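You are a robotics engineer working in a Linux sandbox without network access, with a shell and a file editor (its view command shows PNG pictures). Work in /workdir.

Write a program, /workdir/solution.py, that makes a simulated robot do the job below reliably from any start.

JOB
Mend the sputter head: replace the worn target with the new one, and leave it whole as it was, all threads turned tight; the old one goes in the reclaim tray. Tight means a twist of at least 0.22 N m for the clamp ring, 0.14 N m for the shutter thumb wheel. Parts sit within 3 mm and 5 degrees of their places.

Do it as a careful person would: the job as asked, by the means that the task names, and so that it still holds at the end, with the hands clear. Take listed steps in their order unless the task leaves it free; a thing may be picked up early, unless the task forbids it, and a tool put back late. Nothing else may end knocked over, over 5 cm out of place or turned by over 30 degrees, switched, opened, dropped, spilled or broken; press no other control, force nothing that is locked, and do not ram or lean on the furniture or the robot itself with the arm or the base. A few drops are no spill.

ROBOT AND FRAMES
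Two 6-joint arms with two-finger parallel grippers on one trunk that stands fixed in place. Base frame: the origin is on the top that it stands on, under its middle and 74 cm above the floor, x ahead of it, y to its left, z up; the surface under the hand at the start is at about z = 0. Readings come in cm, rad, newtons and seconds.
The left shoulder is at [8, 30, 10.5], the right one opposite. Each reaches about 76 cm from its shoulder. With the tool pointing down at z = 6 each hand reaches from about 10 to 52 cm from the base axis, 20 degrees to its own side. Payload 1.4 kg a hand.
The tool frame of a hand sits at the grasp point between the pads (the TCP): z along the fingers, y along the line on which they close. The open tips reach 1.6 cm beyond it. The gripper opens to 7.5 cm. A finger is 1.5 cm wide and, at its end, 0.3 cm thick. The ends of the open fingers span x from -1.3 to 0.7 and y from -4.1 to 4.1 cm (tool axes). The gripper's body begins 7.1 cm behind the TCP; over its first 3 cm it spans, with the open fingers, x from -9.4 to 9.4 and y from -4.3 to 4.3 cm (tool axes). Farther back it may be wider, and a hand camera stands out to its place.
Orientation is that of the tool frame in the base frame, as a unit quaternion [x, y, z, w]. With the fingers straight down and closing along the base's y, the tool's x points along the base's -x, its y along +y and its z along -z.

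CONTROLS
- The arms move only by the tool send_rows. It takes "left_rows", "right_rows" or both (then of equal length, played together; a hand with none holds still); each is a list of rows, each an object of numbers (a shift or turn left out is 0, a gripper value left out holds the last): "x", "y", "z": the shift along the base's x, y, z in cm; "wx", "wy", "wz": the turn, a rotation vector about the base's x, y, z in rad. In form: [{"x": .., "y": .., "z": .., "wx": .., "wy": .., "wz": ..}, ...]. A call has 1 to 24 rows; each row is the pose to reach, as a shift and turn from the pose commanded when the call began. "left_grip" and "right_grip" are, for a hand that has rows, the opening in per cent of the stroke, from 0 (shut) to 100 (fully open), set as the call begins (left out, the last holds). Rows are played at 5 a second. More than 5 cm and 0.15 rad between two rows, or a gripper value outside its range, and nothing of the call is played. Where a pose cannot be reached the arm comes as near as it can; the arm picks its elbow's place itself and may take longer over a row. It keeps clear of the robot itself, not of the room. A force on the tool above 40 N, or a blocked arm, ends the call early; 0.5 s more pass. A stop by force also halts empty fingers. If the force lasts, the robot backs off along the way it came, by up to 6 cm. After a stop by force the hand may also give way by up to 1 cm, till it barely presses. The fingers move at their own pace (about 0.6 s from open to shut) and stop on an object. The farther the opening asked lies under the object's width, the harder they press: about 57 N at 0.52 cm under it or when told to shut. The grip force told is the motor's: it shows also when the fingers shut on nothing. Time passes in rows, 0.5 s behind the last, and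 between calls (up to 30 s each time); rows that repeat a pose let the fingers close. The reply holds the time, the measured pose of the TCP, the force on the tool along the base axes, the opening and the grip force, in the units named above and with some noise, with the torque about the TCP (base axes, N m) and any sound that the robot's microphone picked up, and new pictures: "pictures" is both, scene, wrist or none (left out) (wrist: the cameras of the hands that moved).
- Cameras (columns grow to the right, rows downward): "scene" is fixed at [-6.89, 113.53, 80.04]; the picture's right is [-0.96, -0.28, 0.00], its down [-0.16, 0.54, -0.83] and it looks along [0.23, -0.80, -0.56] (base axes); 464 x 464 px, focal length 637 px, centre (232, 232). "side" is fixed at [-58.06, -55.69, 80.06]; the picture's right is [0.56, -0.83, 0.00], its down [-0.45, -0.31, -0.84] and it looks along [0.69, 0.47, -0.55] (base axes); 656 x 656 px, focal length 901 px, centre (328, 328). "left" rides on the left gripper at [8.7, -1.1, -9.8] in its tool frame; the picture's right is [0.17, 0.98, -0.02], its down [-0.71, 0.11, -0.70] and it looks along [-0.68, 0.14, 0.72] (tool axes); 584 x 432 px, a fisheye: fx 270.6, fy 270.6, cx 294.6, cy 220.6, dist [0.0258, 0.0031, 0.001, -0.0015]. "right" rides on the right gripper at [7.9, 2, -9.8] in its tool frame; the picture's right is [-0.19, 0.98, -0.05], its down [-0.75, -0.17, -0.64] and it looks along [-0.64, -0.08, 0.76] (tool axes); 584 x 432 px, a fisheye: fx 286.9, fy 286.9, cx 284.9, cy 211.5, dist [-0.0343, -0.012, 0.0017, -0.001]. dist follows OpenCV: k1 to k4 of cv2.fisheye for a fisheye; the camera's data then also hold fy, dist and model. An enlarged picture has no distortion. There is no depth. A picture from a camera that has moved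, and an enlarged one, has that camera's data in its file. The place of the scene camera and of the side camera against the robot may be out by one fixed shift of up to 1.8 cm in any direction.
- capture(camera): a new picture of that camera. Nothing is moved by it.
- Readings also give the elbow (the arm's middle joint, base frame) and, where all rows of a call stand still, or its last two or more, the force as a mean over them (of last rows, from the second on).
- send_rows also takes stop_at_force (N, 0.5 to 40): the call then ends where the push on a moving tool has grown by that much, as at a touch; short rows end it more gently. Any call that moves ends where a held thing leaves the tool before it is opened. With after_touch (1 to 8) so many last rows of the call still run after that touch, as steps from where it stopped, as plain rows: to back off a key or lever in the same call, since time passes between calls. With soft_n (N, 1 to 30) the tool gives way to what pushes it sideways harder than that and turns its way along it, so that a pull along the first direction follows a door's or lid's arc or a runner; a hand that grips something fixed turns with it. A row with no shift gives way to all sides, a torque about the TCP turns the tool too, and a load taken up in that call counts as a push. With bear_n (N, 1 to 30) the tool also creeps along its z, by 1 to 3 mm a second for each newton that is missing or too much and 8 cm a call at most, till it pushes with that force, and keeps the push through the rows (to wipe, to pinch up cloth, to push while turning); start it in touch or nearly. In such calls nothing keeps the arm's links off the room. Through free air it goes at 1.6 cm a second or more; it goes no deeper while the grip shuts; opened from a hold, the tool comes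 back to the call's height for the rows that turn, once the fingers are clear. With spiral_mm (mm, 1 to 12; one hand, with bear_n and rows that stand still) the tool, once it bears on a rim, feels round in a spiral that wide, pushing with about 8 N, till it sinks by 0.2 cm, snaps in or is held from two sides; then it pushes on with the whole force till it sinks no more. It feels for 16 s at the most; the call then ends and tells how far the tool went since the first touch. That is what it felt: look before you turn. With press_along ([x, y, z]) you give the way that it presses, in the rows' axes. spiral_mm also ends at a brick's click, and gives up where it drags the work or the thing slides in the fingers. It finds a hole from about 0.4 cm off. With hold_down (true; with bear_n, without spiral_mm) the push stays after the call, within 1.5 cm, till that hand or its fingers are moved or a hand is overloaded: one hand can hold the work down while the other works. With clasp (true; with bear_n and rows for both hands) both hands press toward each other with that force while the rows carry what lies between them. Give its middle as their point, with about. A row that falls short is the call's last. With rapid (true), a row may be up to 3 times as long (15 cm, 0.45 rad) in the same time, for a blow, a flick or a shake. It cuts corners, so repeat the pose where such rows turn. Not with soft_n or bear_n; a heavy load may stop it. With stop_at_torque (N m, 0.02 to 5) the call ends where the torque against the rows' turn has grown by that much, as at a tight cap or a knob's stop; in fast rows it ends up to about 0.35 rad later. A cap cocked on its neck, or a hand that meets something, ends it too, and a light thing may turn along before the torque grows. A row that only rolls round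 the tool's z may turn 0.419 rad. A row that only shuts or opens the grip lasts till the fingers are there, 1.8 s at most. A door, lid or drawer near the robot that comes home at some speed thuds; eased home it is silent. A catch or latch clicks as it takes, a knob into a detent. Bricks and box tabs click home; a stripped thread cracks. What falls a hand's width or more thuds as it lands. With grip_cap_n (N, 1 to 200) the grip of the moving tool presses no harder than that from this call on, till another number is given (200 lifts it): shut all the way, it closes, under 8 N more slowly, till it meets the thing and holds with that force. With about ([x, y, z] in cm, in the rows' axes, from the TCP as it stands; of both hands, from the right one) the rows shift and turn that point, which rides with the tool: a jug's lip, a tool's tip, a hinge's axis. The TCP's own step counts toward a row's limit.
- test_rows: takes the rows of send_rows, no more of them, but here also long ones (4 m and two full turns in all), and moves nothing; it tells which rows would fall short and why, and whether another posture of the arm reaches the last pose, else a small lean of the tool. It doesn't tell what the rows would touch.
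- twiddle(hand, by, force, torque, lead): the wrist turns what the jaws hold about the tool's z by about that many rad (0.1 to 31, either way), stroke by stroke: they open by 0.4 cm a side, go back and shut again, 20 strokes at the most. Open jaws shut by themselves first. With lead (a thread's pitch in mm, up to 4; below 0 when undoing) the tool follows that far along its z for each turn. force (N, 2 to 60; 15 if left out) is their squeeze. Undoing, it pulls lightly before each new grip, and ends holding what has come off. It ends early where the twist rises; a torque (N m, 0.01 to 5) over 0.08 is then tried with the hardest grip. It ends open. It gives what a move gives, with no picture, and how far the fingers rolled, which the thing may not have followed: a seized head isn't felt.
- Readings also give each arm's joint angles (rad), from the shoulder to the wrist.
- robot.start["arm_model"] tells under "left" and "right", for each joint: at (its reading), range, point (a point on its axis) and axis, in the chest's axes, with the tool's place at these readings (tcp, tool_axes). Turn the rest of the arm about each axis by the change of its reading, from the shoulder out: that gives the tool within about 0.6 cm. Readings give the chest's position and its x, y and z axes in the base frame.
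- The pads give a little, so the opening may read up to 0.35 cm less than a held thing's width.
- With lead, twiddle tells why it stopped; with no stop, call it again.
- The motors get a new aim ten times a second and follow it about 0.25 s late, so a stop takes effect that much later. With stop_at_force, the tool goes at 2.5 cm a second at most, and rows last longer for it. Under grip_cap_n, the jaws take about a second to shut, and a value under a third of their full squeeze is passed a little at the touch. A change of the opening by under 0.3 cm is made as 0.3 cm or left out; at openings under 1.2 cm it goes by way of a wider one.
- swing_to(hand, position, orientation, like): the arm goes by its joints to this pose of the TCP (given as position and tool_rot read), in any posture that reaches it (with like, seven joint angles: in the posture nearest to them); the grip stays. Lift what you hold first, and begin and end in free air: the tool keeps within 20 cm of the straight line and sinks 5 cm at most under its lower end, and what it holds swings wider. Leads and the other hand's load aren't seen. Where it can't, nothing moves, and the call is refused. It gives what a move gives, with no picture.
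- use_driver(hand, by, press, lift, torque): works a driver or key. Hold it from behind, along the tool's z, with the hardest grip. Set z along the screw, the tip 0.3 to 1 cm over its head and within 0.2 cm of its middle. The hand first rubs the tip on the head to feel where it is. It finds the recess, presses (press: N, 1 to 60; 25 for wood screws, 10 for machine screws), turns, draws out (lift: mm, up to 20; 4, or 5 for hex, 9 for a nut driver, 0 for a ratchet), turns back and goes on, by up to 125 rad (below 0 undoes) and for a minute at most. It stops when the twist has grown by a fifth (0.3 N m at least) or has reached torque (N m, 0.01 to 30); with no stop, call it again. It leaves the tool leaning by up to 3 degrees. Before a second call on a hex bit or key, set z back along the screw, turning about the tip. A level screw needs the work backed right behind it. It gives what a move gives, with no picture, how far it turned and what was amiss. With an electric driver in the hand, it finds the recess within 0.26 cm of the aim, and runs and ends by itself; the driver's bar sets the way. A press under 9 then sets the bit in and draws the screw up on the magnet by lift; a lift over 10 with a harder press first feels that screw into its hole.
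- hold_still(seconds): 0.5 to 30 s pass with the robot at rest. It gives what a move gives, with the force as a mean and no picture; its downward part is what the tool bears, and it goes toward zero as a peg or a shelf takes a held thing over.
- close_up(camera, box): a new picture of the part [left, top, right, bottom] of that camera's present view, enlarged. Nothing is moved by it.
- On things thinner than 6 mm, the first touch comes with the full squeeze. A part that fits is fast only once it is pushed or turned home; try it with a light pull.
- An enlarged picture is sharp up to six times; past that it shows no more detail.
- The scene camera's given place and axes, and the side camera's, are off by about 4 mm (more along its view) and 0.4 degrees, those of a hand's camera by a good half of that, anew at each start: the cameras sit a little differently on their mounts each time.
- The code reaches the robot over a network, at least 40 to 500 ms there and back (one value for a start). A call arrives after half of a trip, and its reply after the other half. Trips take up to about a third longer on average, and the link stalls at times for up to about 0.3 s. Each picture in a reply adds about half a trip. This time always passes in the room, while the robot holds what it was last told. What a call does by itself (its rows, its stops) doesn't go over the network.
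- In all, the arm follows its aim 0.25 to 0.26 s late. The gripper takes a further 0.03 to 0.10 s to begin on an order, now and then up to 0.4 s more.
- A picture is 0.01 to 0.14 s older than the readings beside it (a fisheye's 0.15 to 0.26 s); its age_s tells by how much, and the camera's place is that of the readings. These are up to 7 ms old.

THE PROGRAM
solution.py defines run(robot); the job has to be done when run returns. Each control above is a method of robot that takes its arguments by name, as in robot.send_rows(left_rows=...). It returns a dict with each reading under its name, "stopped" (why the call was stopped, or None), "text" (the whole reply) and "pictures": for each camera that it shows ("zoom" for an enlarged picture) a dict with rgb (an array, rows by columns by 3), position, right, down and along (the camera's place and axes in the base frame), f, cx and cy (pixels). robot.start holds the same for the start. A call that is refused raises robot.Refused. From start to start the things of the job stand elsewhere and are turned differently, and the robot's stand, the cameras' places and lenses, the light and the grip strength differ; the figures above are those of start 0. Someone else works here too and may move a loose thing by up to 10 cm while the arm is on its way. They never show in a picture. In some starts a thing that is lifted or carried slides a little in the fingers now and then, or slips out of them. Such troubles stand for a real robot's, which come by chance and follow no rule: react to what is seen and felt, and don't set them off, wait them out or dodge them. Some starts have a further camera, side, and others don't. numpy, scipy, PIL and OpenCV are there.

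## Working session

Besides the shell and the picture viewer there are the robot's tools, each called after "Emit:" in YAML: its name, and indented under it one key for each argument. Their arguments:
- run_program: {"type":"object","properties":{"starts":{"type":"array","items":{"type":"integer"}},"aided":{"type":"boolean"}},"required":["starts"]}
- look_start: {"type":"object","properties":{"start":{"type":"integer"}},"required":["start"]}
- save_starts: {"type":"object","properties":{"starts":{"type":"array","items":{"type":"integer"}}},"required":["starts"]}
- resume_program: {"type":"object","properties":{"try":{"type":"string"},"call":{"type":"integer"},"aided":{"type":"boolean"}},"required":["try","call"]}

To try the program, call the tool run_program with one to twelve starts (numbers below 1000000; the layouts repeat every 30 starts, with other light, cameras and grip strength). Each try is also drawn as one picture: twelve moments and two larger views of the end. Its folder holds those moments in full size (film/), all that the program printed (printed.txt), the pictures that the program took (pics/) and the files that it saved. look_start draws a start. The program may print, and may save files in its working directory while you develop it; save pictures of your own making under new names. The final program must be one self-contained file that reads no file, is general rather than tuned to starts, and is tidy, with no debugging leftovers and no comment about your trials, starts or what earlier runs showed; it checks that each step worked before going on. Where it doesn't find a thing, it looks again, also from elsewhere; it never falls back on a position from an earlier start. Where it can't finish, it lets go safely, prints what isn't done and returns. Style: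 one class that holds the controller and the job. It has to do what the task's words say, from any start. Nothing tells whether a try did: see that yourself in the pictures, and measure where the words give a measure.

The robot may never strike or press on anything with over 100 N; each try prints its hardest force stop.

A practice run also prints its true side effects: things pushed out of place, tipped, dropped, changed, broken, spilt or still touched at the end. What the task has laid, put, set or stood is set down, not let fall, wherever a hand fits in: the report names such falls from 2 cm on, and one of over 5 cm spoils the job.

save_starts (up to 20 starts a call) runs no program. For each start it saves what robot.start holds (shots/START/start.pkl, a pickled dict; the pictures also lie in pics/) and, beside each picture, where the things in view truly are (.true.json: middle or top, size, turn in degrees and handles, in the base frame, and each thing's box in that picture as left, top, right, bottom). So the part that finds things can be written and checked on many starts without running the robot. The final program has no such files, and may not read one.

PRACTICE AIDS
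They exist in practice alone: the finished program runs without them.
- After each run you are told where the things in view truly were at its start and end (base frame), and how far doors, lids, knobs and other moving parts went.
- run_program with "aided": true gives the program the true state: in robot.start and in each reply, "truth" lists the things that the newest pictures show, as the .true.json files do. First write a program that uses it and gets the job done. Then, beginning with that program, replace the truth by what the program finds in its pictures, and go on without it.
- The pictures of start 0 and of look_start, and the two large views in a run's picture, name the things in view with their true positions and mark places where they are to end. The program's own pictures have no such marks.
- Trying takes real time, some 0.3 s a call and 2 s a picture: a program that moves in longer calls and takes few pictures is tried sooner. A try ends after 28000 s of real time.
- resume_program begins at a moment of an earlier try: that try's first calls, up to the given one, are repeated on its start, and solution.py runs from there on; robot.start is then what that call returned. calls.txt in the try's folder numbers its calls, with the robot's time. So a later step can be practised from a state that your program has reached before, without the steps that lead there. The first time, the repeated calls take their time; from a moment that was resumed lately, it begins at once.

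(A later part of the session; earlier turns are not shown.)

```bash
cd /workdir && ls -la . src dev runs && cat dev/build.sh && cat src/00_head.py src/10_model.py
```

```text
.:
total 40
drwxr-xr-x  9 agent agent 4096 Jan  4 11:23 .
drwxr-xr-x 22 root  root  4096 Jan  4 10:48 ..
drwxr-xr-x  3 agent agent 4096 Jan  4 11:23 dev
drwxr-xr-x  2 agent agent 4096 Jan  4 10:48 pics
drwxr-xr-x  9 agent agent 4096 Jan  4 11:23 runs
drwxr-xr-x 32 agent agent 4096 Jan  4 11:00 shots
-rw-r--r--  1 agent agent 1671 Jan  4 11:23 solution.py
drwxr-xr-x  2 agent agent 4096 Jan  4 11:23 src
drwxr-xr-x  3 agent agent 4096 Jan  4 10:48 start0
drwxr-xr-x  2 agent agent 4096 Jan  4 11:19 v

dev:
total 104
drwxr-xr-x 3 agent agent  4096 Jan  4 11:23 .
drwxr-xr-x 9 agent agent  4096 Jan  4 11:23 ..
drwxr-xr-x 2 agent agent  4096 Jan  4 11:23 __pycache__
-rw-r--r-- 1 agent agent  1207 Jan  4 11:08 a1.py
-rw-r--r-- 1 agent agent  1570 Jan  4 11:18 ba.py
-rwxr-xr-x 1 agent agent    58 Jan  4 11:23 build.sh
-rw-r--r-- 1 agent agent  2187 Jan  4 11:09 ctl.py
-rw-r--r-- 1 agent agent 31651 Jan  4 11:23 job.py
-rw-r--r-- 1 agent agent  2087 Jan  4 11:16 kin.py
-rw-r--r-- 1 agent agent   854 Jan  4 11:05 mont.py
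-rw-r--r-- 1 agent agent  1371 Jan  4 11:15 t1.py
-rw-r--r-- 1 agent agent   692 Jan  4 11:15 t2.py
-rw-r--r-- 1 agent agent  2149 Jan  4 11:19 t3.py
-rw-r--r-- 1 agent agent  2311 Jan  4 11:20 t4.py
-rw-r--r-- 1 agent agent  1664 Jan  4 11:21 t5.py
-rw-r--r-- 1 agent agent  9122 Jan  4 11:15 vis.py
-rw-r--r-- 1 agent agent  3950 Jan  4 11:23 wrap.py

runs:
total 36
drwxr-xr-x 9 agent agent 4096 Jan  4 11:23 .
drwxr-xr-x 9 agent agent 4096 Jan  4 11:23 ..
drwxr-xr-x 4 agent agent 4096 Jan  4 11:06 003_start15
drwxr-xr-x 4 agent agent 4096 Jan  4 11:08 004_start0
drwxr-xr-x 4 agent agent 4096 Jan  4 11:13 005_start0
drwxr-xr-x 4 agent agent 4096 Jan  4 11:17 006_start17
drwxr-xr-x 4 agent agent 4096 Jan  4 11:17 006_start2
drwxr-xr-x 4 agent agent 4096 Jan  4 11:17 006_start30
drwxr-xr-x 5 agent agent 4096 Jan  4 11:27 007_start0

src:
total 48
drwxr-xr-x 2 agent agent  4096 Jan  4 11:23 .
drwxr-xr-x 9 agent agent  4096 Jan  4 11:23 ..
-rw-r--r-- 1 agent agent  2290 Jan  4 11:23 00_head.py
-rw-r--r-- 1 agent agent  2363 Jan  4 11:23 10_model.py
-rw-r--r-- 1 agent agent  6165 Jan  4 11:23 20_class.py
-rw-r--r-- 1 agent agent 14204 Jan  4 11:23 30_vision.py
-rw-r--r-- 1 agent agent  3626 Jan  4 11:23 40_measure.py
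-rw-r--r-- 1 agent agent  3003 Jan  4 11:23 50_motion.py
#!/bin/bash
cd /workdir && cat src/[0-9]*.py > dev/job.py
"""Replace the worn target of the sputter head and build the head up again.

Lengths are in cm and poses are 4 x 4 matrices in the base frame. The arms' readings are
some degrees off, so the hand cameras keep measuring the head's outline and a Kalman filter
learns the joints' offsets, the cameras' mounts and the head's place and size from that.
"""
from types import SimpleNamespace as Record

import cv2
import numpy as np
from scipy.spatial import ConvexHull
from scipy.spatial.transform import Rotation


def rot(vector):
    return Rotation.from_rotvec(vector).as_matrix()


def frame(place=(0, 0, 0), turn=(0, 0, 0)):
    """A pose from a place and a rotation vector or matrix."""
    pose = np.eye(4)
    pose[:3, :3] = turn if np.ndim(turn) == 2 else rot(turn)
    pose[:3, 3] = place
    return pose


def apply(pose, points):
    return np.asarray(points, float) @ pose[:3, :3].T + pose[:3, 3]


def nudged(pose, step):
    """The pose shifted by step[:3] and turned about its own origin by step[3:]."""
    return frame(pose[:3, 3] + step[:3], rot(step[3:]) @ pose[:3, :3])


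def between(start, end):
    """The step that nudges start to end."""
    turn = Rotation.from_matrix(end[:3, :3] @ start[:3, :3].T).as_rotvec()
    return np.r_[end[:3, 3] - start[:3, 3], turn]


def raised(pose, height):
    return frame((0, 0, height)) @ pose


def swung(pose, point, turn):
    """The pose turned about a point by a rotation vector."""
    return frame(point, turn) @ frame(-np.asarray(point, float)) @ pose


def heading(pose):
    return np.arctan2(pose[1, 0], pose[0, 0])


def tilt(pose):
    return np.arccos(np.clip(pose[2, 2], -1, 1))


def wrapped(angle):
    return (angle + np.pi) % (2 * np.pi) - np.pi


def tube(radius, low, high, edges="", bore=0.0, x=0.0, y=0.0):
    """An upright ring. Edges that show: t top, b bottom, s sides, i the bore's top."""
    return Record(kind="tube", x=x, y=y, radius=radius, bore=bore, low=low, high=high, edges=edges)


def block(length, width, low, high, edges="", x=0.0):
    """A box along x. Edges that show: t and b lengthwise, e across the top, s upright."""
    return Record(kind="block", x=x, y=0.0, length=length, width=width, low=low, high=high,
                  edges=edges)


inv = np.linalg.inv
norm = np.linalg.norm

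# The head and its parts, for a flange 15 cm across. The post stands on the head's x axis.
POST_X = 6.125
POST_TOP = 12.49
BODY = [
    tube(7.476, 0, 1.135, "ts"), tube(7.33, 1.135, 1.25),
    *[tube(0.42, 1.25, 1.52, "tb", x=6.74 * np.cos(a), y=6.74 * np.sin(a))
      for a in np.radians([60, 120, 180])],
    tube(0.642, 1.25, 8.52, "ts", x=POST_X),
    block(0.9, 0.9, 8.52, 9.95, "", x=POST_X),
    tube(0.32, 9.95, 12.3, "s", x=POST_X), tube(0.197, 12.3, POST_TOP, "t", x=POST_X),
    tube(2.3, 1.25, 2.0), tube(1.85, 2.0, 5.0),
]
# Each part: its solids from its own foot up, the (x, z) of that foot on the head, the width
# that the fingers meet and the height at which their tips end.
PARTS = {
    "thumb wheel": Record(
        shape=[tube(0.9, 0, 0.46), tube(1.383, 0.46, 1.32, "tbs", 0.34)],
        seat=(POST_X, 10.99), width=2.76, tips=0.15),
    "friction collar": Record(
        shape=[tube(1.185, 0, 0.9, "tbs", 0.4)],
        seat=(POST_X, 10.07), width=2.3, tips=0.12),
    "shutter": Record(
        shape=[tube(1.033, 0, 1.54, "tbs", 0.5), block(2.7, 1.375, 0, 0.26, "tb", x=-2.38),
               tube(2.565, 0, 0.265, "tb", x=-POST_X)],
        seat=(POST_X, 8.525), width=2.05, tips=0.4),
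    "shield": Record(
        shape=[tube(2.813, 0, 5.65, "tbs", 1.9), tube(2.37, 5.725, 6.56, "ts", 1.4)],
        seat=(0, 1.39), width=5.6, tips=3.6),
    "clamp ring": Record(
        shape=[tube(2.25, 0, 2.4, "ts", 1.3)],
        seat=(0, 3.9), width=4.5, tips=0.9),
    "worn target": Record(
        shape=[tube(1.628, 0, 1.277, "tbs")],
        seat=(0, 4.6), width=3.25, tips=0.55),
}
PARTS["new target"] = PARTS["worn target"]
SHUTTER_DROOP = 0.0275

# The arms: sizes of the links and the joints' ranges, counted from the square posture.
HANDS = ("left", "right")
SHOULDER = {"left": np.array([6.0, 30.0, 10.5]), "right": np.array([6.0, -30.0, 10.5])}
SHOULDER_OUT, UPPER_ARM, FOREARM, WRIST_DROP = 2.0, 26.4, (24.5, 6.0), 7.4
WRIST_IN_TOOL = np.array([-4.4, 0.0, -16.63])
JOINT_LOW = np.array([-2.5, -1.5, -1.15, -3.0, -1.4, -2.02])
JOINT_HIGH = np.array([2.5, 2.0, 1.4, -0.05, 1.4, 2.02])
DOWN = np.diag([-1.0, 1.0, -1.0])
OPEN = 7.5
TIP = 1.6
# Cuts through a finger: tool z, rear and front x, inner and outer face from the pad.
FINGER = [(TIP, -0.6, 0.45, 0.0, 0.25), (-1.2, -2.9, 0.65, 0.05, 0.65), (-6.3, -8.5, 1.0, 0.3, 2.5)]
```

```bash
cd /workdir && cat src/20_class.py src/30_vision.py
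```

```text
class SputterHeadJob:
    """Controls both arms and does the repair. A step that can't be done raises RuntimeError."""

    def __init__(self, robot):
        self.robot = robot
        self.reply = robot.start
        self.arms = {}
        for index, hand in enumerate(HANDS):
            read = self.read_pose(hand)
            camera = self.view_of(robot.start["pictures"][hand]).pose
            self.arms[hand] = Record(
                read=read, aim=read, mount=inv(read) @ camera, slack=0.0, held=None, hold=None,
                gap=robot.start[hand + "_finger_gap"], first=5 + 18 * index, looks=0)
        # Head (x, y, z, yaw, size), then for each arm: joint offsets, camera mount, local drift.
        self.drift = np.array([0.06] * 3 + [0.0025] * 3)
        arm = np.r_[0.04, 0.012, 0.012, 0.02, 0.06, 0.05, [0.25] * 3, [0.003] * 3, self.drift]
        self.state = np.r_[0, 0, 0, 0, 1.0, np.zeros(36)]
        self.doubt = np.diag(np.r_[1.5, 1.5, 0.7, 0.1, 0.04, arm, arm] ** 2)
        self.mounted = ["worn target", "clamp ring", "shield", "shutter", "friction collar",
                        "thumb wheel"]
        self.lying = {}

    # ---------------------------------------------------------------- kinematics

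    @staticmethod
    def forward(hand, joints):
        pose = frame(SHOULDER[hand], (0, 0, joints[0]))
        pose = pose @ frame((SHOULDER_OUT, 0, 0), (0, joints[1], 0))
        pose = pose @ frame((0, 0, UPPER_ARM), (0, joints[2], 0))
        pose = pose @ frame((FOREARM[0], 0, FOREARM[1]), (0, joints[3], 0))
        pose = pose @ frame((0, 0, -WRIST_DROP), (joints[4], 0, 0))
        return pose @ frame(turn=rot((0, 0, joints[5])) @ DOWN) @ frame(-WRIST_IN_TOOL)

    @staticmethod
    def inverse(hand, pose):
        wrist = apply(pose, WRIST_IN_TOOL) - SHOULDER[hand]
        base = np.arctan2(wrist[1], wrist[0])
        hand_turn = Rotation.from_matrix(rot((0, 0, -base)) @ pose[:3, :3] @ DOWN)
        pitch, side, roll = hand_turn.as_euler("YXZ")
        out = norm(wrist[:2]) + WRIST_DROP * np.sin(pitch) - SHOULDER_OUT
        up = wrist[2] + WRIST_DROP * np.cos(pitch)
        fore = norm(FOREARM)
        cosine = (out ** 2 + up ** 2 - UPPER_ARM ** 2 - fore ** 2) / (2 * UPPER_ARM * fore)
        bend = np.arccos(np.clip(cosine, -1, 1))
        shoulder = np.arctan2(out, up) - np.arctan2(fore * np.sin(bend),
                                                    UPPER_ARM + fore * np.cos(bend))
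        elbow = bend - np.arctan2(*FOREARM)
        return np.array([base, shoulder, elbow, pitch - shoulder - elbow, side, roll])

    def offsets(self, hand, state=None):
        """What the joints truly stand at beyond their readings."""
        arm = self.arms[hand]
        state = self.state if state is None else state
        return state[arm.first:arm.first + 6] + [arm.slack, 0, 0, 0, 0, 0]

    def tool(self, hand, state=None):
        """Where the tool truly is."""
        arm = self.arms[hand]
        state = self.state if state is None else state
        pose = self.forward(hand, self.inverse(hand, arm.read) + self.offsets(hand, state))
        return nudged(pose, state[arm.first + 12:arm.first + 18])

    def camera(self, hand, state=None):
        """Where the hand's camera truly is."""
        arm = self.arms[hand]
        state = self.state if state is None else state
        return self.tool(hand, state) @ nudged(arm.mount, state[arm.first + 6:arm.first + 12])

    def joints_for(self, hand, pose):
        """The joint readings at which the tool truly has this pose."""
        first = self.arms[hand].first
        drift = self.state[first + 12:first + 18]
        return self.inverse(hand, nudged(pose, -drift)) - self.offsets(hand)

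    def reserve(self, hand, pose):
        """How far the joint nearest to its end is from it; below zero the pose is out of reach."""
        joints = self.joints_for(hand, pose)
        return min((joints - JOINT_LOW).min(), (JOINT_HIGH - joints).min())

    def eased(self, hand, pose):
        """The pose, leaning outward as much as the wrist needs to get there."""
        out = pose[:2, 3] - SHOULDER[hand][:2]
        axis = np.array([out[1], -out[0], 0]) / norm(out)
        for _ in range(60):
            joints = self.joints_for(hand, pose)
            excess = max(joints[3] - JOINT_HIGH[3], JOINT_LOW[2] - joints[2])
            if excess <= 0:
                break
            pose = swung(pose, pose[:3, 3], axis * np.clip(0.6 * excess, 0.002, 0.03))
        return pose

    @staticmethod
    def hand_pose(tips, yaw, lean):
        """The tool pose with the fingertips at tips and the camera on the side of yaw."""
        turn = rot((0, 0, yaw + np.pi)) @ rot((0, -lean, 0)) @ DOWN
        return frame(tips, turn) @ frame((0, 0, -TIP))

    # ---------------------------------------------------------------- the head

    def head(self, state=None):
        state = self.state if state is None else state
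        return frame(state[:3], (0, 0, state[3]))

    @property
    def size(self):
        return self.state[4]

    def seat(self, name):
        """The pose of a part in its place on the head."""
        x, z = PARTS[name].seat
        return self.head() @ frame((x * self.size, 0, z * self.size))

    def head_shape(self):
        """The solids of the head with the parts that are on it now."""
        shape = list(BODY)
        for name in self.mounted:
            x, z = PARTS[name].seat
            for solid in PARTS[name].shape:
                lift = z + (SHUTTER_DROOP * solid.x if name == "shutter" else 0)
                shape.append(Record(**{**vars(solid), "x": solid.x + x, "low": solid.low + lift,
                                       "high": solid.high + lift}))
        return shape

    @staticmethod
    def finger_shape(gap):
        shape = []
        for side in (-1, 1):
            cuts = [[(x, side * (gap / 2 + face), z) for x in (rear, front) for face in faces]
                    for z, rear, front, *faces in FINGER]
            shape += [Record(kind="hull", planes=ConvexHull(low + high).equations)
                      for low, high in zip(cuts, cuts[1:])]
        return shape

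    # ---------------------------------------------------------------- pictures

    @staticmethod
    def view_of(picture):
        axes = np.array([picture["right"], picture["down"], picture["along"]], float).T
        return Record(
            pose=frame(picture["position"], Rotation.from_matrix(axes).as_matrix()),
            f=picture["f"], centre=np.array([picture["cx"], picture["cy"]]) - 0.5,
            dist=picture.get("dist") if picture.get("model") == "fisheye" else None,
            image=cv2.GaussianBlur(np.asarray(picture["rgb"], np.float32), (0, 0), 0.7),
            covers=[], fields={})

    @staticmethod
    def bent(view, angle):
        """The fisheye's stretch at this angle from its axis."""
        return np.polyval(np.r_[view.dist[::-1], 1], np.minimum(angle ** 2, 2.5))

    def project(self, view, points):
        local = (np.asarray(points, float) - view.pose[:3, 3]) @ view.pose[:3, :3]
        if view.dist is None:
            return view.centre + view.f * local[..., :2] / np.maximum(local[..., 2:], 1e-3)
        off = norm(local[..., :2], axis=-1, keepdims=True) + 1e-9
        angle = np.arctan2(off, local[..., 2:])
        return view.centre + view.f * local[..., :2] / off * angle * self.bent(view, angle)

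    def on_level(self, view, pixels, height):
        """Where the rays through these pixels meet a level plane."""
        flat = (np.asarray(pixels, float) - view.centre) / view.f
        off = norm(flat, axis=-1, keepdims=True) + 1e-9
        angle = np.arctan(off)
        if view.dist is not None:
            for _ in range(8):
                angle = off / self.bent(view, angle)
        rays = np.concatenate([flat / off * np.sin(angle), np.cos(angle)], -1) @ view.pose[:3, :3].T
        eye = view.pose[:3, 3]
        return eye + rays * (height - eye[2]) / np.minimum(rays[..., 2:], -1e-3)

    @staticmethod
    def inside(view, pixels, margin=3):
        rows, columns = view.image.shape[:2]
        return ((pixels > margin) & (pixels < np.array([columns, rows]) - 1 - margin)).all(-1)

    @staticmethod
    def sample(image, pixels):
        grid = np.asarray(pixels, np.float32).reshape(-1, pixels.shape[-2], 2)
        values = cv2.remap(image, grid, None, cv2.INTER_LINEAR, borderMode=cv2.BORDER_REPLICATE)
        return values.reshape(pixels.shape[:-1] + image.shape[2:])

    def lens(self, camera):
        """The camera's plain view as it stands now, without a new picture."""
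        view = self.view_of(self.robot.start["pictures"][camera])
        if camera in HANDS:
            view.pose = self.camera(camera)
        return view

    def picture(self, camera, points=None):
        """A new picture, enlarged to these points if there are any in view."""
        box = None if points is None else self.box_round(self.lens(camera), points)
        if box is None:
            view = self.view_of(self.robot.capture(camera=camera)["pictures"][camera])
        else:
            view = self.view_of(self.robot.close_up(camera=camera, box=box)["pictures"]["zoom"])
        if camera in HANDS:
            self.take_reading(camera, view.pose @ inv(self.arms[camera].mount))
            self.settle_view(camera, view)
        return view

    def box_round(self, view, points):
        """The smallest box whose straightened enlargement still shows the points."""
        rows, columns = view.image.shape[:2]
        pixels = self.project(view, points)
        if not self.inside(view, pixels).any():
            return None
        pixels = np.clip(pixels, 0, [columns - 1, rows - 1])
        low, high = pixels.min(0), pixels.max(0)
        if view.dist is not None:
            inset = (high - low) * min(0.07, 0.06 * (max(high - low) / view.f) ** 2)
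            low, high = low + inset, high - inset
        return None if min(high - low) < 12 else [int(round(v)) for v in np.r_[low, high]]

    def settle_view(self, hand, view):
        view.pose = self.camera(hand)
        view.covers = [(self.finger_shape(self.arms[hand].gap), self.tool(hand), 1.0)]

    # ---------------------------------------------------------------- fitting outlines

    @staticmethod
    def outline(shape, eye):
        """Points on a shape's edges as seen from eye, and the edges' directions there."""
        points, ways = [], []

        def ring(solid, radius, z):
            angles = np.linspace(0, 2 * np.pi, int(44 * np.sqrt(radius)), endpoint=False)
            cos, sin = np.cos(angles), np.sin(angles)
            points.append(np.c_[solid.x + radius * cos, solid.y + radius * sin, z + 0 * cos])
            ways.append(np.c_[-sin, cos, 0 * cos])

        def line(start, end):
            way = np.subtract(end, start)
            count = max(2, int(norm(way) / 0.2))
            points.append(start + np.outer((np.arange(count) + 0.5) / count, way))
            ways.append(np.tile(way / norm(way), (count, 1)))

        for solid in shape:
            levels = [z for z, mark in ((solid.high, "t"), (solid.low, "b")) if mark in solid.edges]
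            corners = []
            if solid.kind == "tube":
                for z in levels:
                    ring(solid, solid.radius, z)
                if "i" in solid.edges:
                    ring(solid, solid.bore, solid.high)
                dx, dy = eye[0] - solid.x, eye[1] - solid.y
                if np.hypot(dx, dy) > 1.05 * solid.radius:
                    half = np.arccos(solid.radius / np.hypot(dx, dy))
                    corners = [(solid.x + solid.radius * np.cos(a), solid.y + solid.radius * np.sin(a))
                               for a in np.arctan2(dy, dx) + np.array([-half, half])]
            else:
                xs = (solid.x - solid.length / 2, solid.x + solid.length / 2)
                ys = (-solid.width / 2, solid.width / 2)
                corners = [(x, y) for x in xs for y in ys]
                for y, z in [(y, z) for y in ys for z in levels]:
                    line((xs[0], y, z), (xs[1], y, z))
                for x in xs if "e" in solid.edges else ():
                    line((x, ys[0], solid.high), (x, ys[1], solid.high))
            for x, y in corners if "s" in solid.edges else ():
                line((x, y, solid.low), (x, y, solid.high))
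        return np.concatenate(points), np.concatenate(ways)

    @staticmethod
    def hidden(shape, points, eye, grow):
        """Which points lie behind the shape, grown by so much, as seen from eye."""
        ray = eye - points
        ray = np.where(np.abs(ray) < 1e-9, 1e-9, ray)
        behind = np.zeros(len(points), bool)
        for solid in shape:
            if solid.kind == "hull":
                slope = ray @ solid.planes[:, :3].T + 1e-12
                cut = (grow - points @ solid.planes[:, :3].T - solid.planes[:, 3]) / slope
                behind |= np.where(slope < 0, cut, 0).max(1) < np.where(slope > 0, cut, 1).min(1)
                continue
            half = (solid.length / 2, solid.width / 2) if solid.kind == "block" else (1e3, 1e3)
            low = np.array([solid.x - half[0], -half[1], solid.low]) - grow
            high = np.array([solid.x + half[0], half[1], solid.high]) + grow
            cuts = np.array([low - points, high - points]) / ray
            enter, leave = np.maximum(cuts.min(0).max(1), 0), np.minimum(cuts.max(0).min(1), 1)
            crossing = enter < leave
            if solid.kind == "tube":
                off, run = points[:, :2] - (solid.x, solid.y), ray[:, :2]
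                nearest = np.clip(-(off * run).sum(1) / (run * run).sum(1), enter, leave)
                near, first, last = [norm(off + run * t[:, None], axis=1)
                                     for t in (nearest, enter, leave)]
                crossing &= (near < solid.radius + grow) & (np.maximum(first, last) > solid.bore - grow)
            behind |= crossing
        return behind

    def in_sight(self, view, shape, pose, size, points):
        """Which of these points of a shape the view shows."""
        eye = view.pose[:3, 3]
        seen = ~self.hidden(shape, points, apply(inv(pose), eye) / size, -0.012)
        world = apply(pose, points * size)
        for cover, place, scale in view.covers:
            back = inv(place)
            seen &= ~self.hidden(cover, apply(back, world) / scale, apply(back, eye) / scale, 0.06)
        return seen & self.inside(view, self.project(view, world))

    def edges(self, view, shape, pose, size):
        points, ways = self.outline(shape, apply(inv(pose), view.pose[:3, 3]) / size)
        seen = self.in_sight(view, shape, pose, size, points)
        return points[seen] * size, ways[seen]

    def across(self, view, pose, points, ways):
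        """Edge points in the picture, the edges' normals, and how a nudge moves them along those."""
        world = apply(pose, points)
        pixels = self.project(view, world)
        along = self.project(view, apply(pose, points + 0.01 * ways)) - pixels
        normals = along[:, ::-1] * (1, -1) / (norm(along, axis=1, keepdims=True) + 1e-12)
        slope = np.stack([((self.project(view, world + 1e-3 * axis) - pixels) * normals).sum(1)
                          for axis in np.eye(3)], 1) * 1e3
        return pixels, normals, np.c_[slope, np.cross(world - pose[:3, 3], slope)]

    def nearest_edges(self, view, pixels, normals, reach):
        """How far along each normal the picture has an edge, and how much it counts (0 to 1)."""
        steps = np.arange(-int(2 * reach) - 2, int(2 * reach) + 3.0)
        lines = pixels[:, None] + normals[:, None] * steps[:, None]
        along = normals[:, None, ::-1] * (1, -1)
        profile = sum(self.sample(view.image, lines + along * off) for off in (-1.5, 0, 1.5)) / 3
        change = norm(np.diff(profile, axis=1), axis=2)
        before, here, after = change[:, :-2], change[:, 1:-1], change[:, 2:]
        peak = 0.5 * (after - before) / np.maximum(2 * here - before - after, 1e-6)
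        where = steps[1:-2] + 0.5 + np.clip(peak, -0.5, 0.5)
        strength = here ** 2 / (here ** 2 + 25) * (here / (here + 15) + 0.5) / 1.5
        weight = (here >= before) * (here > after) * strength * np.exp(-0.5 * (where / reach) ** 2)
        best = np.arange(len(pixels)), weight.argmax(1)
        return where[best], weight[best]

    def refine(self, view, shape, size, pose, guess, trust):
        """Draw a shape onto the edges near it. Gives its pose, score and certainty."""
        for turn, reach in enumerate((4, 3, 2, 1.5, 1.2, 1.2, 1.2)):
            if turn % 3 == 0:
                points, ways = self.edges(view, shape, pose, size)
            if len(points) < 12:
                return Record(pose=pose, score=0.0, certainty=np.zeros((6, 6)))
            pixels, normals, slope = self.across(view, pose, points, ways)
            off, weight = self.nearest_edges(view, pixels, normals, reach)
            step, pull = np.zeros(6), trust @ between(pose, guess)
            for _ in range(3):
                share = weight / (1 + ((off - slope @ step) / (0.6 * reach)) ** 2) / reach ** 2
                certainty = slope.T @ (slope * share[:, None])
                step = np.linalg.solve(certainty + trust, slope.T @ (share * off) + pull)
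            pose = nudged(pose, step)
        return Record(pose=pose, score=weight.mean(), certainty=certainty)

    @staticmethod
    def edge_field(view, blur):
        """The picture's edge directions as doubled angles, smeared over so many pixels."""
        if blur not in view.fields:
            image = cv2.GaussianBlur(view.image, (0, 0), 0.8)
            dx, dy = cv2.Sobel(image, -1, 1, 0) / 8, cv2.Sobel(image, -1, 0, 1) / 8
            field = np.dstack([(dx * dx - dy * dy).sum(2), 2 * (dx * dy).sum(2)])
            field /= (dx * dx + dy * dy).sum(2, keepdims=True) + 30
            view.fields[blur] = cv2.GaussianBlur(field, (0, 0), blur)
        return view.fields[blur]

    def fit(self, view, shape, guess, doubt, size=None):
        """Find a shape near a guess; doubt is the covariance of the nudge, or its six spreads."""
        size = size or self.size
        doubt = np.diag(np.square(doubt)) if np.ndim(doubt) == 1 else doubt
        trust, root = inv(doubt), np.linalg.cholesky(doubt)
        chance = np.random.default_rng(0)
        points, ways = self.edges(view, shape, guess, size)
        if len(points) < 12:
            return Record(pose=guess, score=0.0, certainty=np.zeros((6, 6)))
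        some = chance.permutation(len(points))[:160]
        _, normals, slope = self.across(view, guess, points[some], ways[some])
        metric = root.T @ slope.T @ slope @ root / len(some)
        wanted = np.c_[normals[:, 0] ** 2 - normals[:, 1] ** 2, 2 * normals.prod(1)]
        spokes = points[some] @ guess[:3, :3].T

        def best_of(tries, blur, count):
            steps = tries @ root.T
            world = spokes @ rot(steps[:, 3:]).transpose(0, 2, 1) + guess[:3, 3] + steps[:, None, :3]
            found = self.sample(self.edge_field(view, blur), self.project(view, world))
            merit = (found * wanted).sum(2).mean(1) * np.exp(-0.01 * (tries ** 2).sum(1))
            kept = []
            while len(kept) < count and merit.max() > -np.inf:
                kept.append(tries[merit.argmax()])
                apart = tries - kept[-1]
                merit[((apart @ metric) * apart).sum(1) < (1.5 * blur) ** 2] = -np.inf
            return np.array(kept)

        tries = np.r_[np.zeros((1, 6)), 1.2 * chance.normal(size=(1500, 6))]
        for blur in (16, 8, 4, 2):
            if blur == 2 or np.sqrt(np.trace(metric)) > 2 * blur:
                seeds = best_of(tries, blur, 20)
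                scatter = np.linalg.cholesky(inv(4 * metric / blur ** 2 + 3 * np.eye(6)))
                young = np.repeat(seeds, 40, 0)
                tries = np.r_[seeds, young + chance.normal(size=young.shape) @ scatter.T]
        fits = [self.refine(view, shape, size, nudged(guess, root @ seed), guess, trust)
                for seed in np.r_[np.zeros((1, 6)), best_of(tries, 2, 6)]]
        steps = [between(guess, fit.pose) for fit in fits]
        merits = [fit.score * np.exp(-0.005 * step @ trust @ step) for fit, step in zip(fits, steps)]
        return fits[int(np.argmax(merits))]
```

```bash
cd /workdir && cat src/40_measure.py src/50_motion.py dev/wrap.py solution.py
```

```text
    # ---------------------------------------------------------------- measuring

    def hull_points(self, shape, pose, margin):
        """Points round a shape, to frame it in a picture."""
        angles = np.linspace(0, 2 * np.pi, 16, endpoint=False)
        rings = [np.c_[solid.x + (solid.radius + margin) * np.cos(angles),
                       solid.y + (solid.radius + margin) * np.sin(angles), z + 0 * angles]
                 for solid in shape if solid.kind == "tube" for z in (solid.low, solid.high)]
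        return apply(pose, np.concatenate(rings) * self.size)

    def slopes(self, hand, misfit, state):
        """A misfit at this state, and how it changes with the head's and this arm's unknowns."""
        value = misfit(state)
        slope = np.zeros((len(value), len(state)))
        first = self.arms[hand].first
        for index in [*range(5), *range(first, first + 18)]:
            slope[:, index] = (misfit(state + 1e-5 * np.eye(len(state))[index]) - value) / 1e-5
        return value, slope

    def learn(self, hand, misfit, noise):
        """The filter's update: move the unknowns so that the misfit goes toward zero."""
        state = self.state
        for _ in range(3):
            value, slope = self.slopes(hand, misfit, state)
            gain = self.doubt @ slope.T @ inv(slope @ self.doubt @ slope.T + noise)
            state = self.state - gain @ (value + slope @ (self.state - state))
        keep = np.eye(len(state)) - gain @ slope
        self.state, self.doubt = state, keep @ self.doubt @ keep.T + gain @ noise @ gain.T

    def look_at_head(self, hand):
        """Measure the hand against the head. Gives the view, with found telling how it went."""
        arm, shape = self.arms[hand], self.head_shape()
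        points = self.hull_points(BODY, self.head(), 0.6 if arm.looks else 3.5)
        if arm.held:
            points = np.r_[points, self.hull_points(PARTS[arm.held].shape, self.load(hand), 0.3)]
        view = self.picture(hand, points)
        if arm.held:
            view.covers.append((PARTS[arm.held].shape, self.load(hand), self.size))
        seen, eye, size = self.head(), view.pose, self.size

        def misfit(state):
            relative = inv(self.camera(hand, state)) @ self.head(state)
            relative[:3, 3] *= size / state[4]
            return between(seen, eye @ relative)

        slope = self.slopes(hand, misfit, self.state)[1]
        least = np.diag(np.square([0.15] * 3 + [0.012] * 3))
        fit = self.fit(view, shape, seen, slope @ self.doubt @ slope.T + least)
        view.found = fit.score > 0.36
        if view.found:
            seen = fit.pose
            floor = np.diag(np.square([0.01, 0.01, 0.02, 0.001, 0.001, 0.001]))
            self.learn(hand, misfit, 2 * inv(fit.certainty + 0.01 * np.eye(6)) + floor)
            arm.looks += 1
        self.settle_view(hand, view)
        return view

    def load(self, hand):
        """The pose of the part in the hand."""
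        return self.tool(hand) @ self.arms[hand].hold

    def look_at_load(self, hand):
        """Measure how the part sits in the fingers. Tells whether it was made out."""
        arm = self.arms[hand]
        shape = PARTS[arm.held].shape
        view = self.picture(hand, self.hull_points(shape, self.load(hand), 1.0))
        axes = np.kron(np.eye(2), self.tool(hand)[:3, :3])
        doubt = axes @ np.diag(np.square([0.25, 0.08, 0.25, 0.02, 0.08, 0.05])) @ axes.T
        fit = self.fit(view, shape, self.load(hand), doubt)
        if fit.score > 0.3:
            arm.hold = inv(self.tool(hand)) @ fit.pose
        return fit.score > 0.3

    # ---------------------------------------------------------------- moving

    def read_pose(self, hand):
        turn = Rotation.from_quat(self.reply[hand + "_tool_rot"]).as_matrix()
        return frame(self.reply[hand + "_position"], turn)

    def take_reading(self, hand, read):
        """Follow a new reading: the base joint's slack trails it, and the local drift fades."""
        arm = self.arms[hand]
        change = self.inverse(hand, read) - self.inverse(hand, arm.read)
        arm.read = read
        arm.slack = np.clip(arm.slack - change[0], -0.0022, 0.0022)
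        kept = np.exp(-0.02 - np.sqrt(norm(change)))
        drift = np.arange(arm.first + 12, arm.first + 18)
        self.state[drift] *= kept
        self.doubt[drift] *= kept
        self.doubt[:, drift] *= kept
        self.doubt[drift, drift] += (1 - kept ** 2) * self.drift ** 2

    def play(self, hand, poses, gap=None, **options):
        """Lead the tool through these true poses, a row each. Tells whether all were played."""
        arm = self.arms[hand]
        aims = [arm.aim if pose is None else self.forward(hand, self.joints_for(hand, pose))
                for pose in poses]
        if gap is not None:
            options[hand + "_grip"] = float(np.clip(100 * gap / OPEN, 0, 100))
        while aims:
            steps = [between(arm.aim, aim) for aim in aims[:24]]
            count = next((i for i, step in enumerate(steps) if norm(step[3:]) > 2.9), len(steps))
            options[hand + "_rows"] = [dict(zip(("x", "y", "z", "wx", "wy", "wz"), map(float, step)))
                                       for step in steps[:count]]
            self.reply = self.robot.send_rows(**options)
            self.take_reading(hand, self.read_pose(hand))
            arm.gap = self.reply[hand + "_finger_gap"]
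            if self.reply["stopped"]:
                arm.aim = arm.read
                return False
            arm.aim, aims = aims[count - 1], aims[count:]
        return True

    def aimed(self, hand):
        """The true pose that the hand was last sent to."""
        arm = self.arms[hand]
        pose = self.forward(hand, self.inverse(hand, arm.aim) + self.offsets(hand))
        return nudged(pose, self.state[arm.first + 12:arm.first + 18])

    @staticmethod
    def line(start, end, pace):
        step = between(start, end)
        count = int(max(1, np.ceil(norm(step[:3]) / pace), np.ceil(norm(step[3:]) / 0.1)))
        return [nudged(start, step * (i + 1) / count) for i in range(count)]

    def move(self, hand, pose, pace=1.0, **options):
        """Go straight to a pose, at pace cm a row."""
        way = self.line(self.aimed(hand), self.eased(hand, pose), pace)
        return self.play(hand, [self.eased(hand, step) for step in way], **options)

    def set_fingers(self, hand, gap, force=200):
        """Open the fingers to gap, or shut them (gap 0) with this force, and wait for them."""
        self.play(hand, [None] * (6 if gap == 0 else 3), gap, grip_cap_n=force)

"""Development wrapper: logging, overlays, checkpoints."""
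import sys,pickle,os,time,traceback
import numpy as np,cv2
from job import *
np.set_printoptions(precision=2,suppress=True,linewidth=220)
def overlay(j,view,shape,pose,size,z=1):
    im=cv2.resize(np.clip(view.image[...,::-1],0,255).astype(np.uint8),None,fx=z,fy=z,interpolation=cv2.INTER_CUBIC)
    P,D=j.edges(view,shape,pose,size)
    if len(P):
        uv,n,_=j.across(view,pose,P,D);d,w=j.nearest_edges(view,uv,n,1.2)
        for p,a in zip(uv,w): cv2.circle(im,tuple(np.round(((p+0.5)*z-0.5)*16).astype(int)),14,(0,255,0) if a>0.3 else (0,0,255),-1,cv2.LINE_AA,4)
    return im
class Proxy:
    def __init__(s,robot): s.r=robot;s.start=robot.start;s.Refused=robot.Refused;s.n=0;s.truth={};s.t=0;s.f=open('calls.log','w');s.take(robot.start)
    def take(s,r):
        s.now={t['name']:t for t in r.get('truth',[])};s.truth.update(s.now)
    def __getattr__(s,name):
        def f(**kw):
            r=getattr(s.r,name)(**kw);s.n+=1;s.take(r);s.t=r.get('t',s.t)
            h=next((h for h in HANDS if h+'_rows' in kw),None)
            o={k:(len(v) if k.endswith('rows') else (round(v,2) if isinstance(v,float) else v)) for k,v in kw.items()}
            line=f"#{s.n} t={s.t} {name} {o}"
            if h:
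                extra=[l for l in r['text'].split('\n') if not l.startswith(('left_','right_','chest','t:','left joints allow','right joints allow'))]
                line+=f" p={r[h+'_position']} F={r[h+'_wrist_force']} T={r[h+'_ft_torque']} gap={r[h+'_finger_gap']}/{r[h+'_grasp_force']} q6={r[h+'_joint angles'][6]} {extra or ''}"
            s.f.write(line+'\n');s.f.flush()
            return r
        return f
class Dev(SputterHeadJob):
    def __init__(s,robot,resume=None):
        p=Proxy(robot)
        if resume:
            d=pickle.load(open('/workdir/runs/'+resume,'rb'));p.start=d.pop('_start');p.n=d.pop('_n');s.__dict__.update(d);s.robot=p
        else: super().__init__(p)
        os.makedirs('fits',exist_ok=True)
    def log(s,*a):
        a=[round(float(x),3) if isinstance(x,(float,np.floating)) else x for x in a]
        with open('log.txt','a') as f: print(f'#{s.robot.n} t={s.robot.t}',*a,file=f)
    def checkpoint(s,tag=''):
        d={k:v for k,v in s.__dict__.items() if k!='robot'};d['_start']=s.robot.start;d['_n']=s.robot.n
        pickle.dump(d,open(f'ck{s.robot.n}.pkl','wb'));s.log('CHECKPOINT',tag)
    def fit(s,view,shape,guess,doubt,size=None):
        f=super().fit(view,shape,guess,doubt,size);size=size or s.size
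        name=next((n for n,p in PARTS.items() if p.shape is shape),'head' if len(shape)>6 else 'other').split()[-1]
        d=between(guess,f.pose);s.log('  fit',name,f.score,'d',d[:3],np.degrees(d[3:]).round(1))
        base=f'fits/{s.robot.n:04d}_{name}'
        if os.path.exists(base+'.jpg'):
            if f.score<s.best_score: return f
        s.best_score=f.score
        cv2.imwrite(base+'.jpg',overlay(s,view,shape,f.pose,size))
        v={**vars(view),'fields':{},'image':cv2.imencode('.jpg',np.clip(view.image[...,::-1]+.5,0,255).astype(np.uint8),[1,97,cv2.IMWRITE_JPEG_SAMPLING_FACTOR,cv2.IMWRITE_JPEG_SAMPLING_FACTOR_444])[1]}
        pickle.dump(dict(view=v,name=name,mounted=list(s.mounted),guess=guess,doubt=doubt,size=size,pose=f.pose,score=f.score,truth=s.robot.now,head=s.head(),tools={h:s.tool(h) for h in HANDS},gaps={h:s.arms[h].gap for h in HANDS}),open(base+'.pkl','wb'))
        return f
    def true(s,key):
        t=next((t for n,t in s.robot.now.items() if key in n),None)
        return t and (t['centre'],t.get('yaw'),t.get('tilt'),t.get('foot_top_z'))
    def cheat(s):
        f=s.robot.truth['head flange'];s.state[:5]=f['centre'][:2]+[f['foot_top_z'][0],np.radians(f['yaw']),(f['size'][0]+f['size'][2])/27.5]
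def load_fit(path):
    d=pickle.load(open(path,'rb'));v=Record(**d['view']);v.image=cv2.imdecode(v.image,1)[...,::-1].astype(np.float32).copy();d['view']=v;return Record(**d)
import sys; sys.path.insert(0,'/workdir/dev')
from wrap import *
def run(robot):
    j=Dev(robot);j.cheat();h='left';arm=j.arms[h];L=0.12
    j.move(h,raised(j.aimed(h),4)@frame((4,0,0)),2)
    def post(z): return j.seat('thumb wheel')[:3,3]+[0,0,z]
    y0=np.arctan2(*(SHOULDER[h]-post(0))[1::-1])
    for dy,z,c in ((0,4,1),(1.3,4,1),(-1.3,3,0),(-1.3,2,1)):
        p=post(z)
        if not c: p[:2]=j.state[:2]
        j.move(h,j.hand_pose(p,y0+dy,L),2,gap=4.0); j.look_at_head(h)
        j.log('state',j.state[:5],np.degrees(j.state[5:11]),j.state[11:14])
    j.mounted.remove('thumb wheel')
    j.move(h,j.hand_pose(post(0.15),y0-1.3,L),0.5); j.look_at_head(h)
    j.move(h,j.hand_pose(post(0.15),y0-1.3,L),0.5)
    j.checkpoint()
    for i in range(6):
        j.set_fingers(h,0,25)
        S=j.aimed(h);j.log('grip',arm.gap,between(S,j.tool(h))[:3],j.true('wheel'))
        for a in ([0.03,0.06,0.09,0.12,0.2,0.4,1.3,2.6] if i==0 else [1.3,2.6]):
            a0=wrapped(heading(j.aimed(h))-heading(S));n=int(np.ceil((a-a0)/0.13))
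            j.play(h,[swung(S,post(0),(0,0,x)) for x in np.linspace(a0,a,n+1)[1:]])
            j.log(' turn',a,between(j.aimed(h),j.tool(h))*[1,1,1,57,57,57],j.reply['left_ft_torque'][2],j.reply['left_wrist_force'],j.true('wheel'))
        E=j.aimed(h);j.move(h,raised(E,0.6),0.3);d=between(E,j.tool(h))
        j.log(' pull',d[:3],j.reply['left_wrist_force'],j.true('wheel'))
        j.picture(h,j.hull_points(PARTS['thumb wheel'].shape,j.seat('thumb wheel'),1.5))
        j.checkpoint()
        j.move(h,E,0.3)
        j.set_fingers(h,4.0)
        j.move(h,j.hand_pose(post(0.2+0.05*i),y0-1.3,L))
    print(open('log.txt').read())
```

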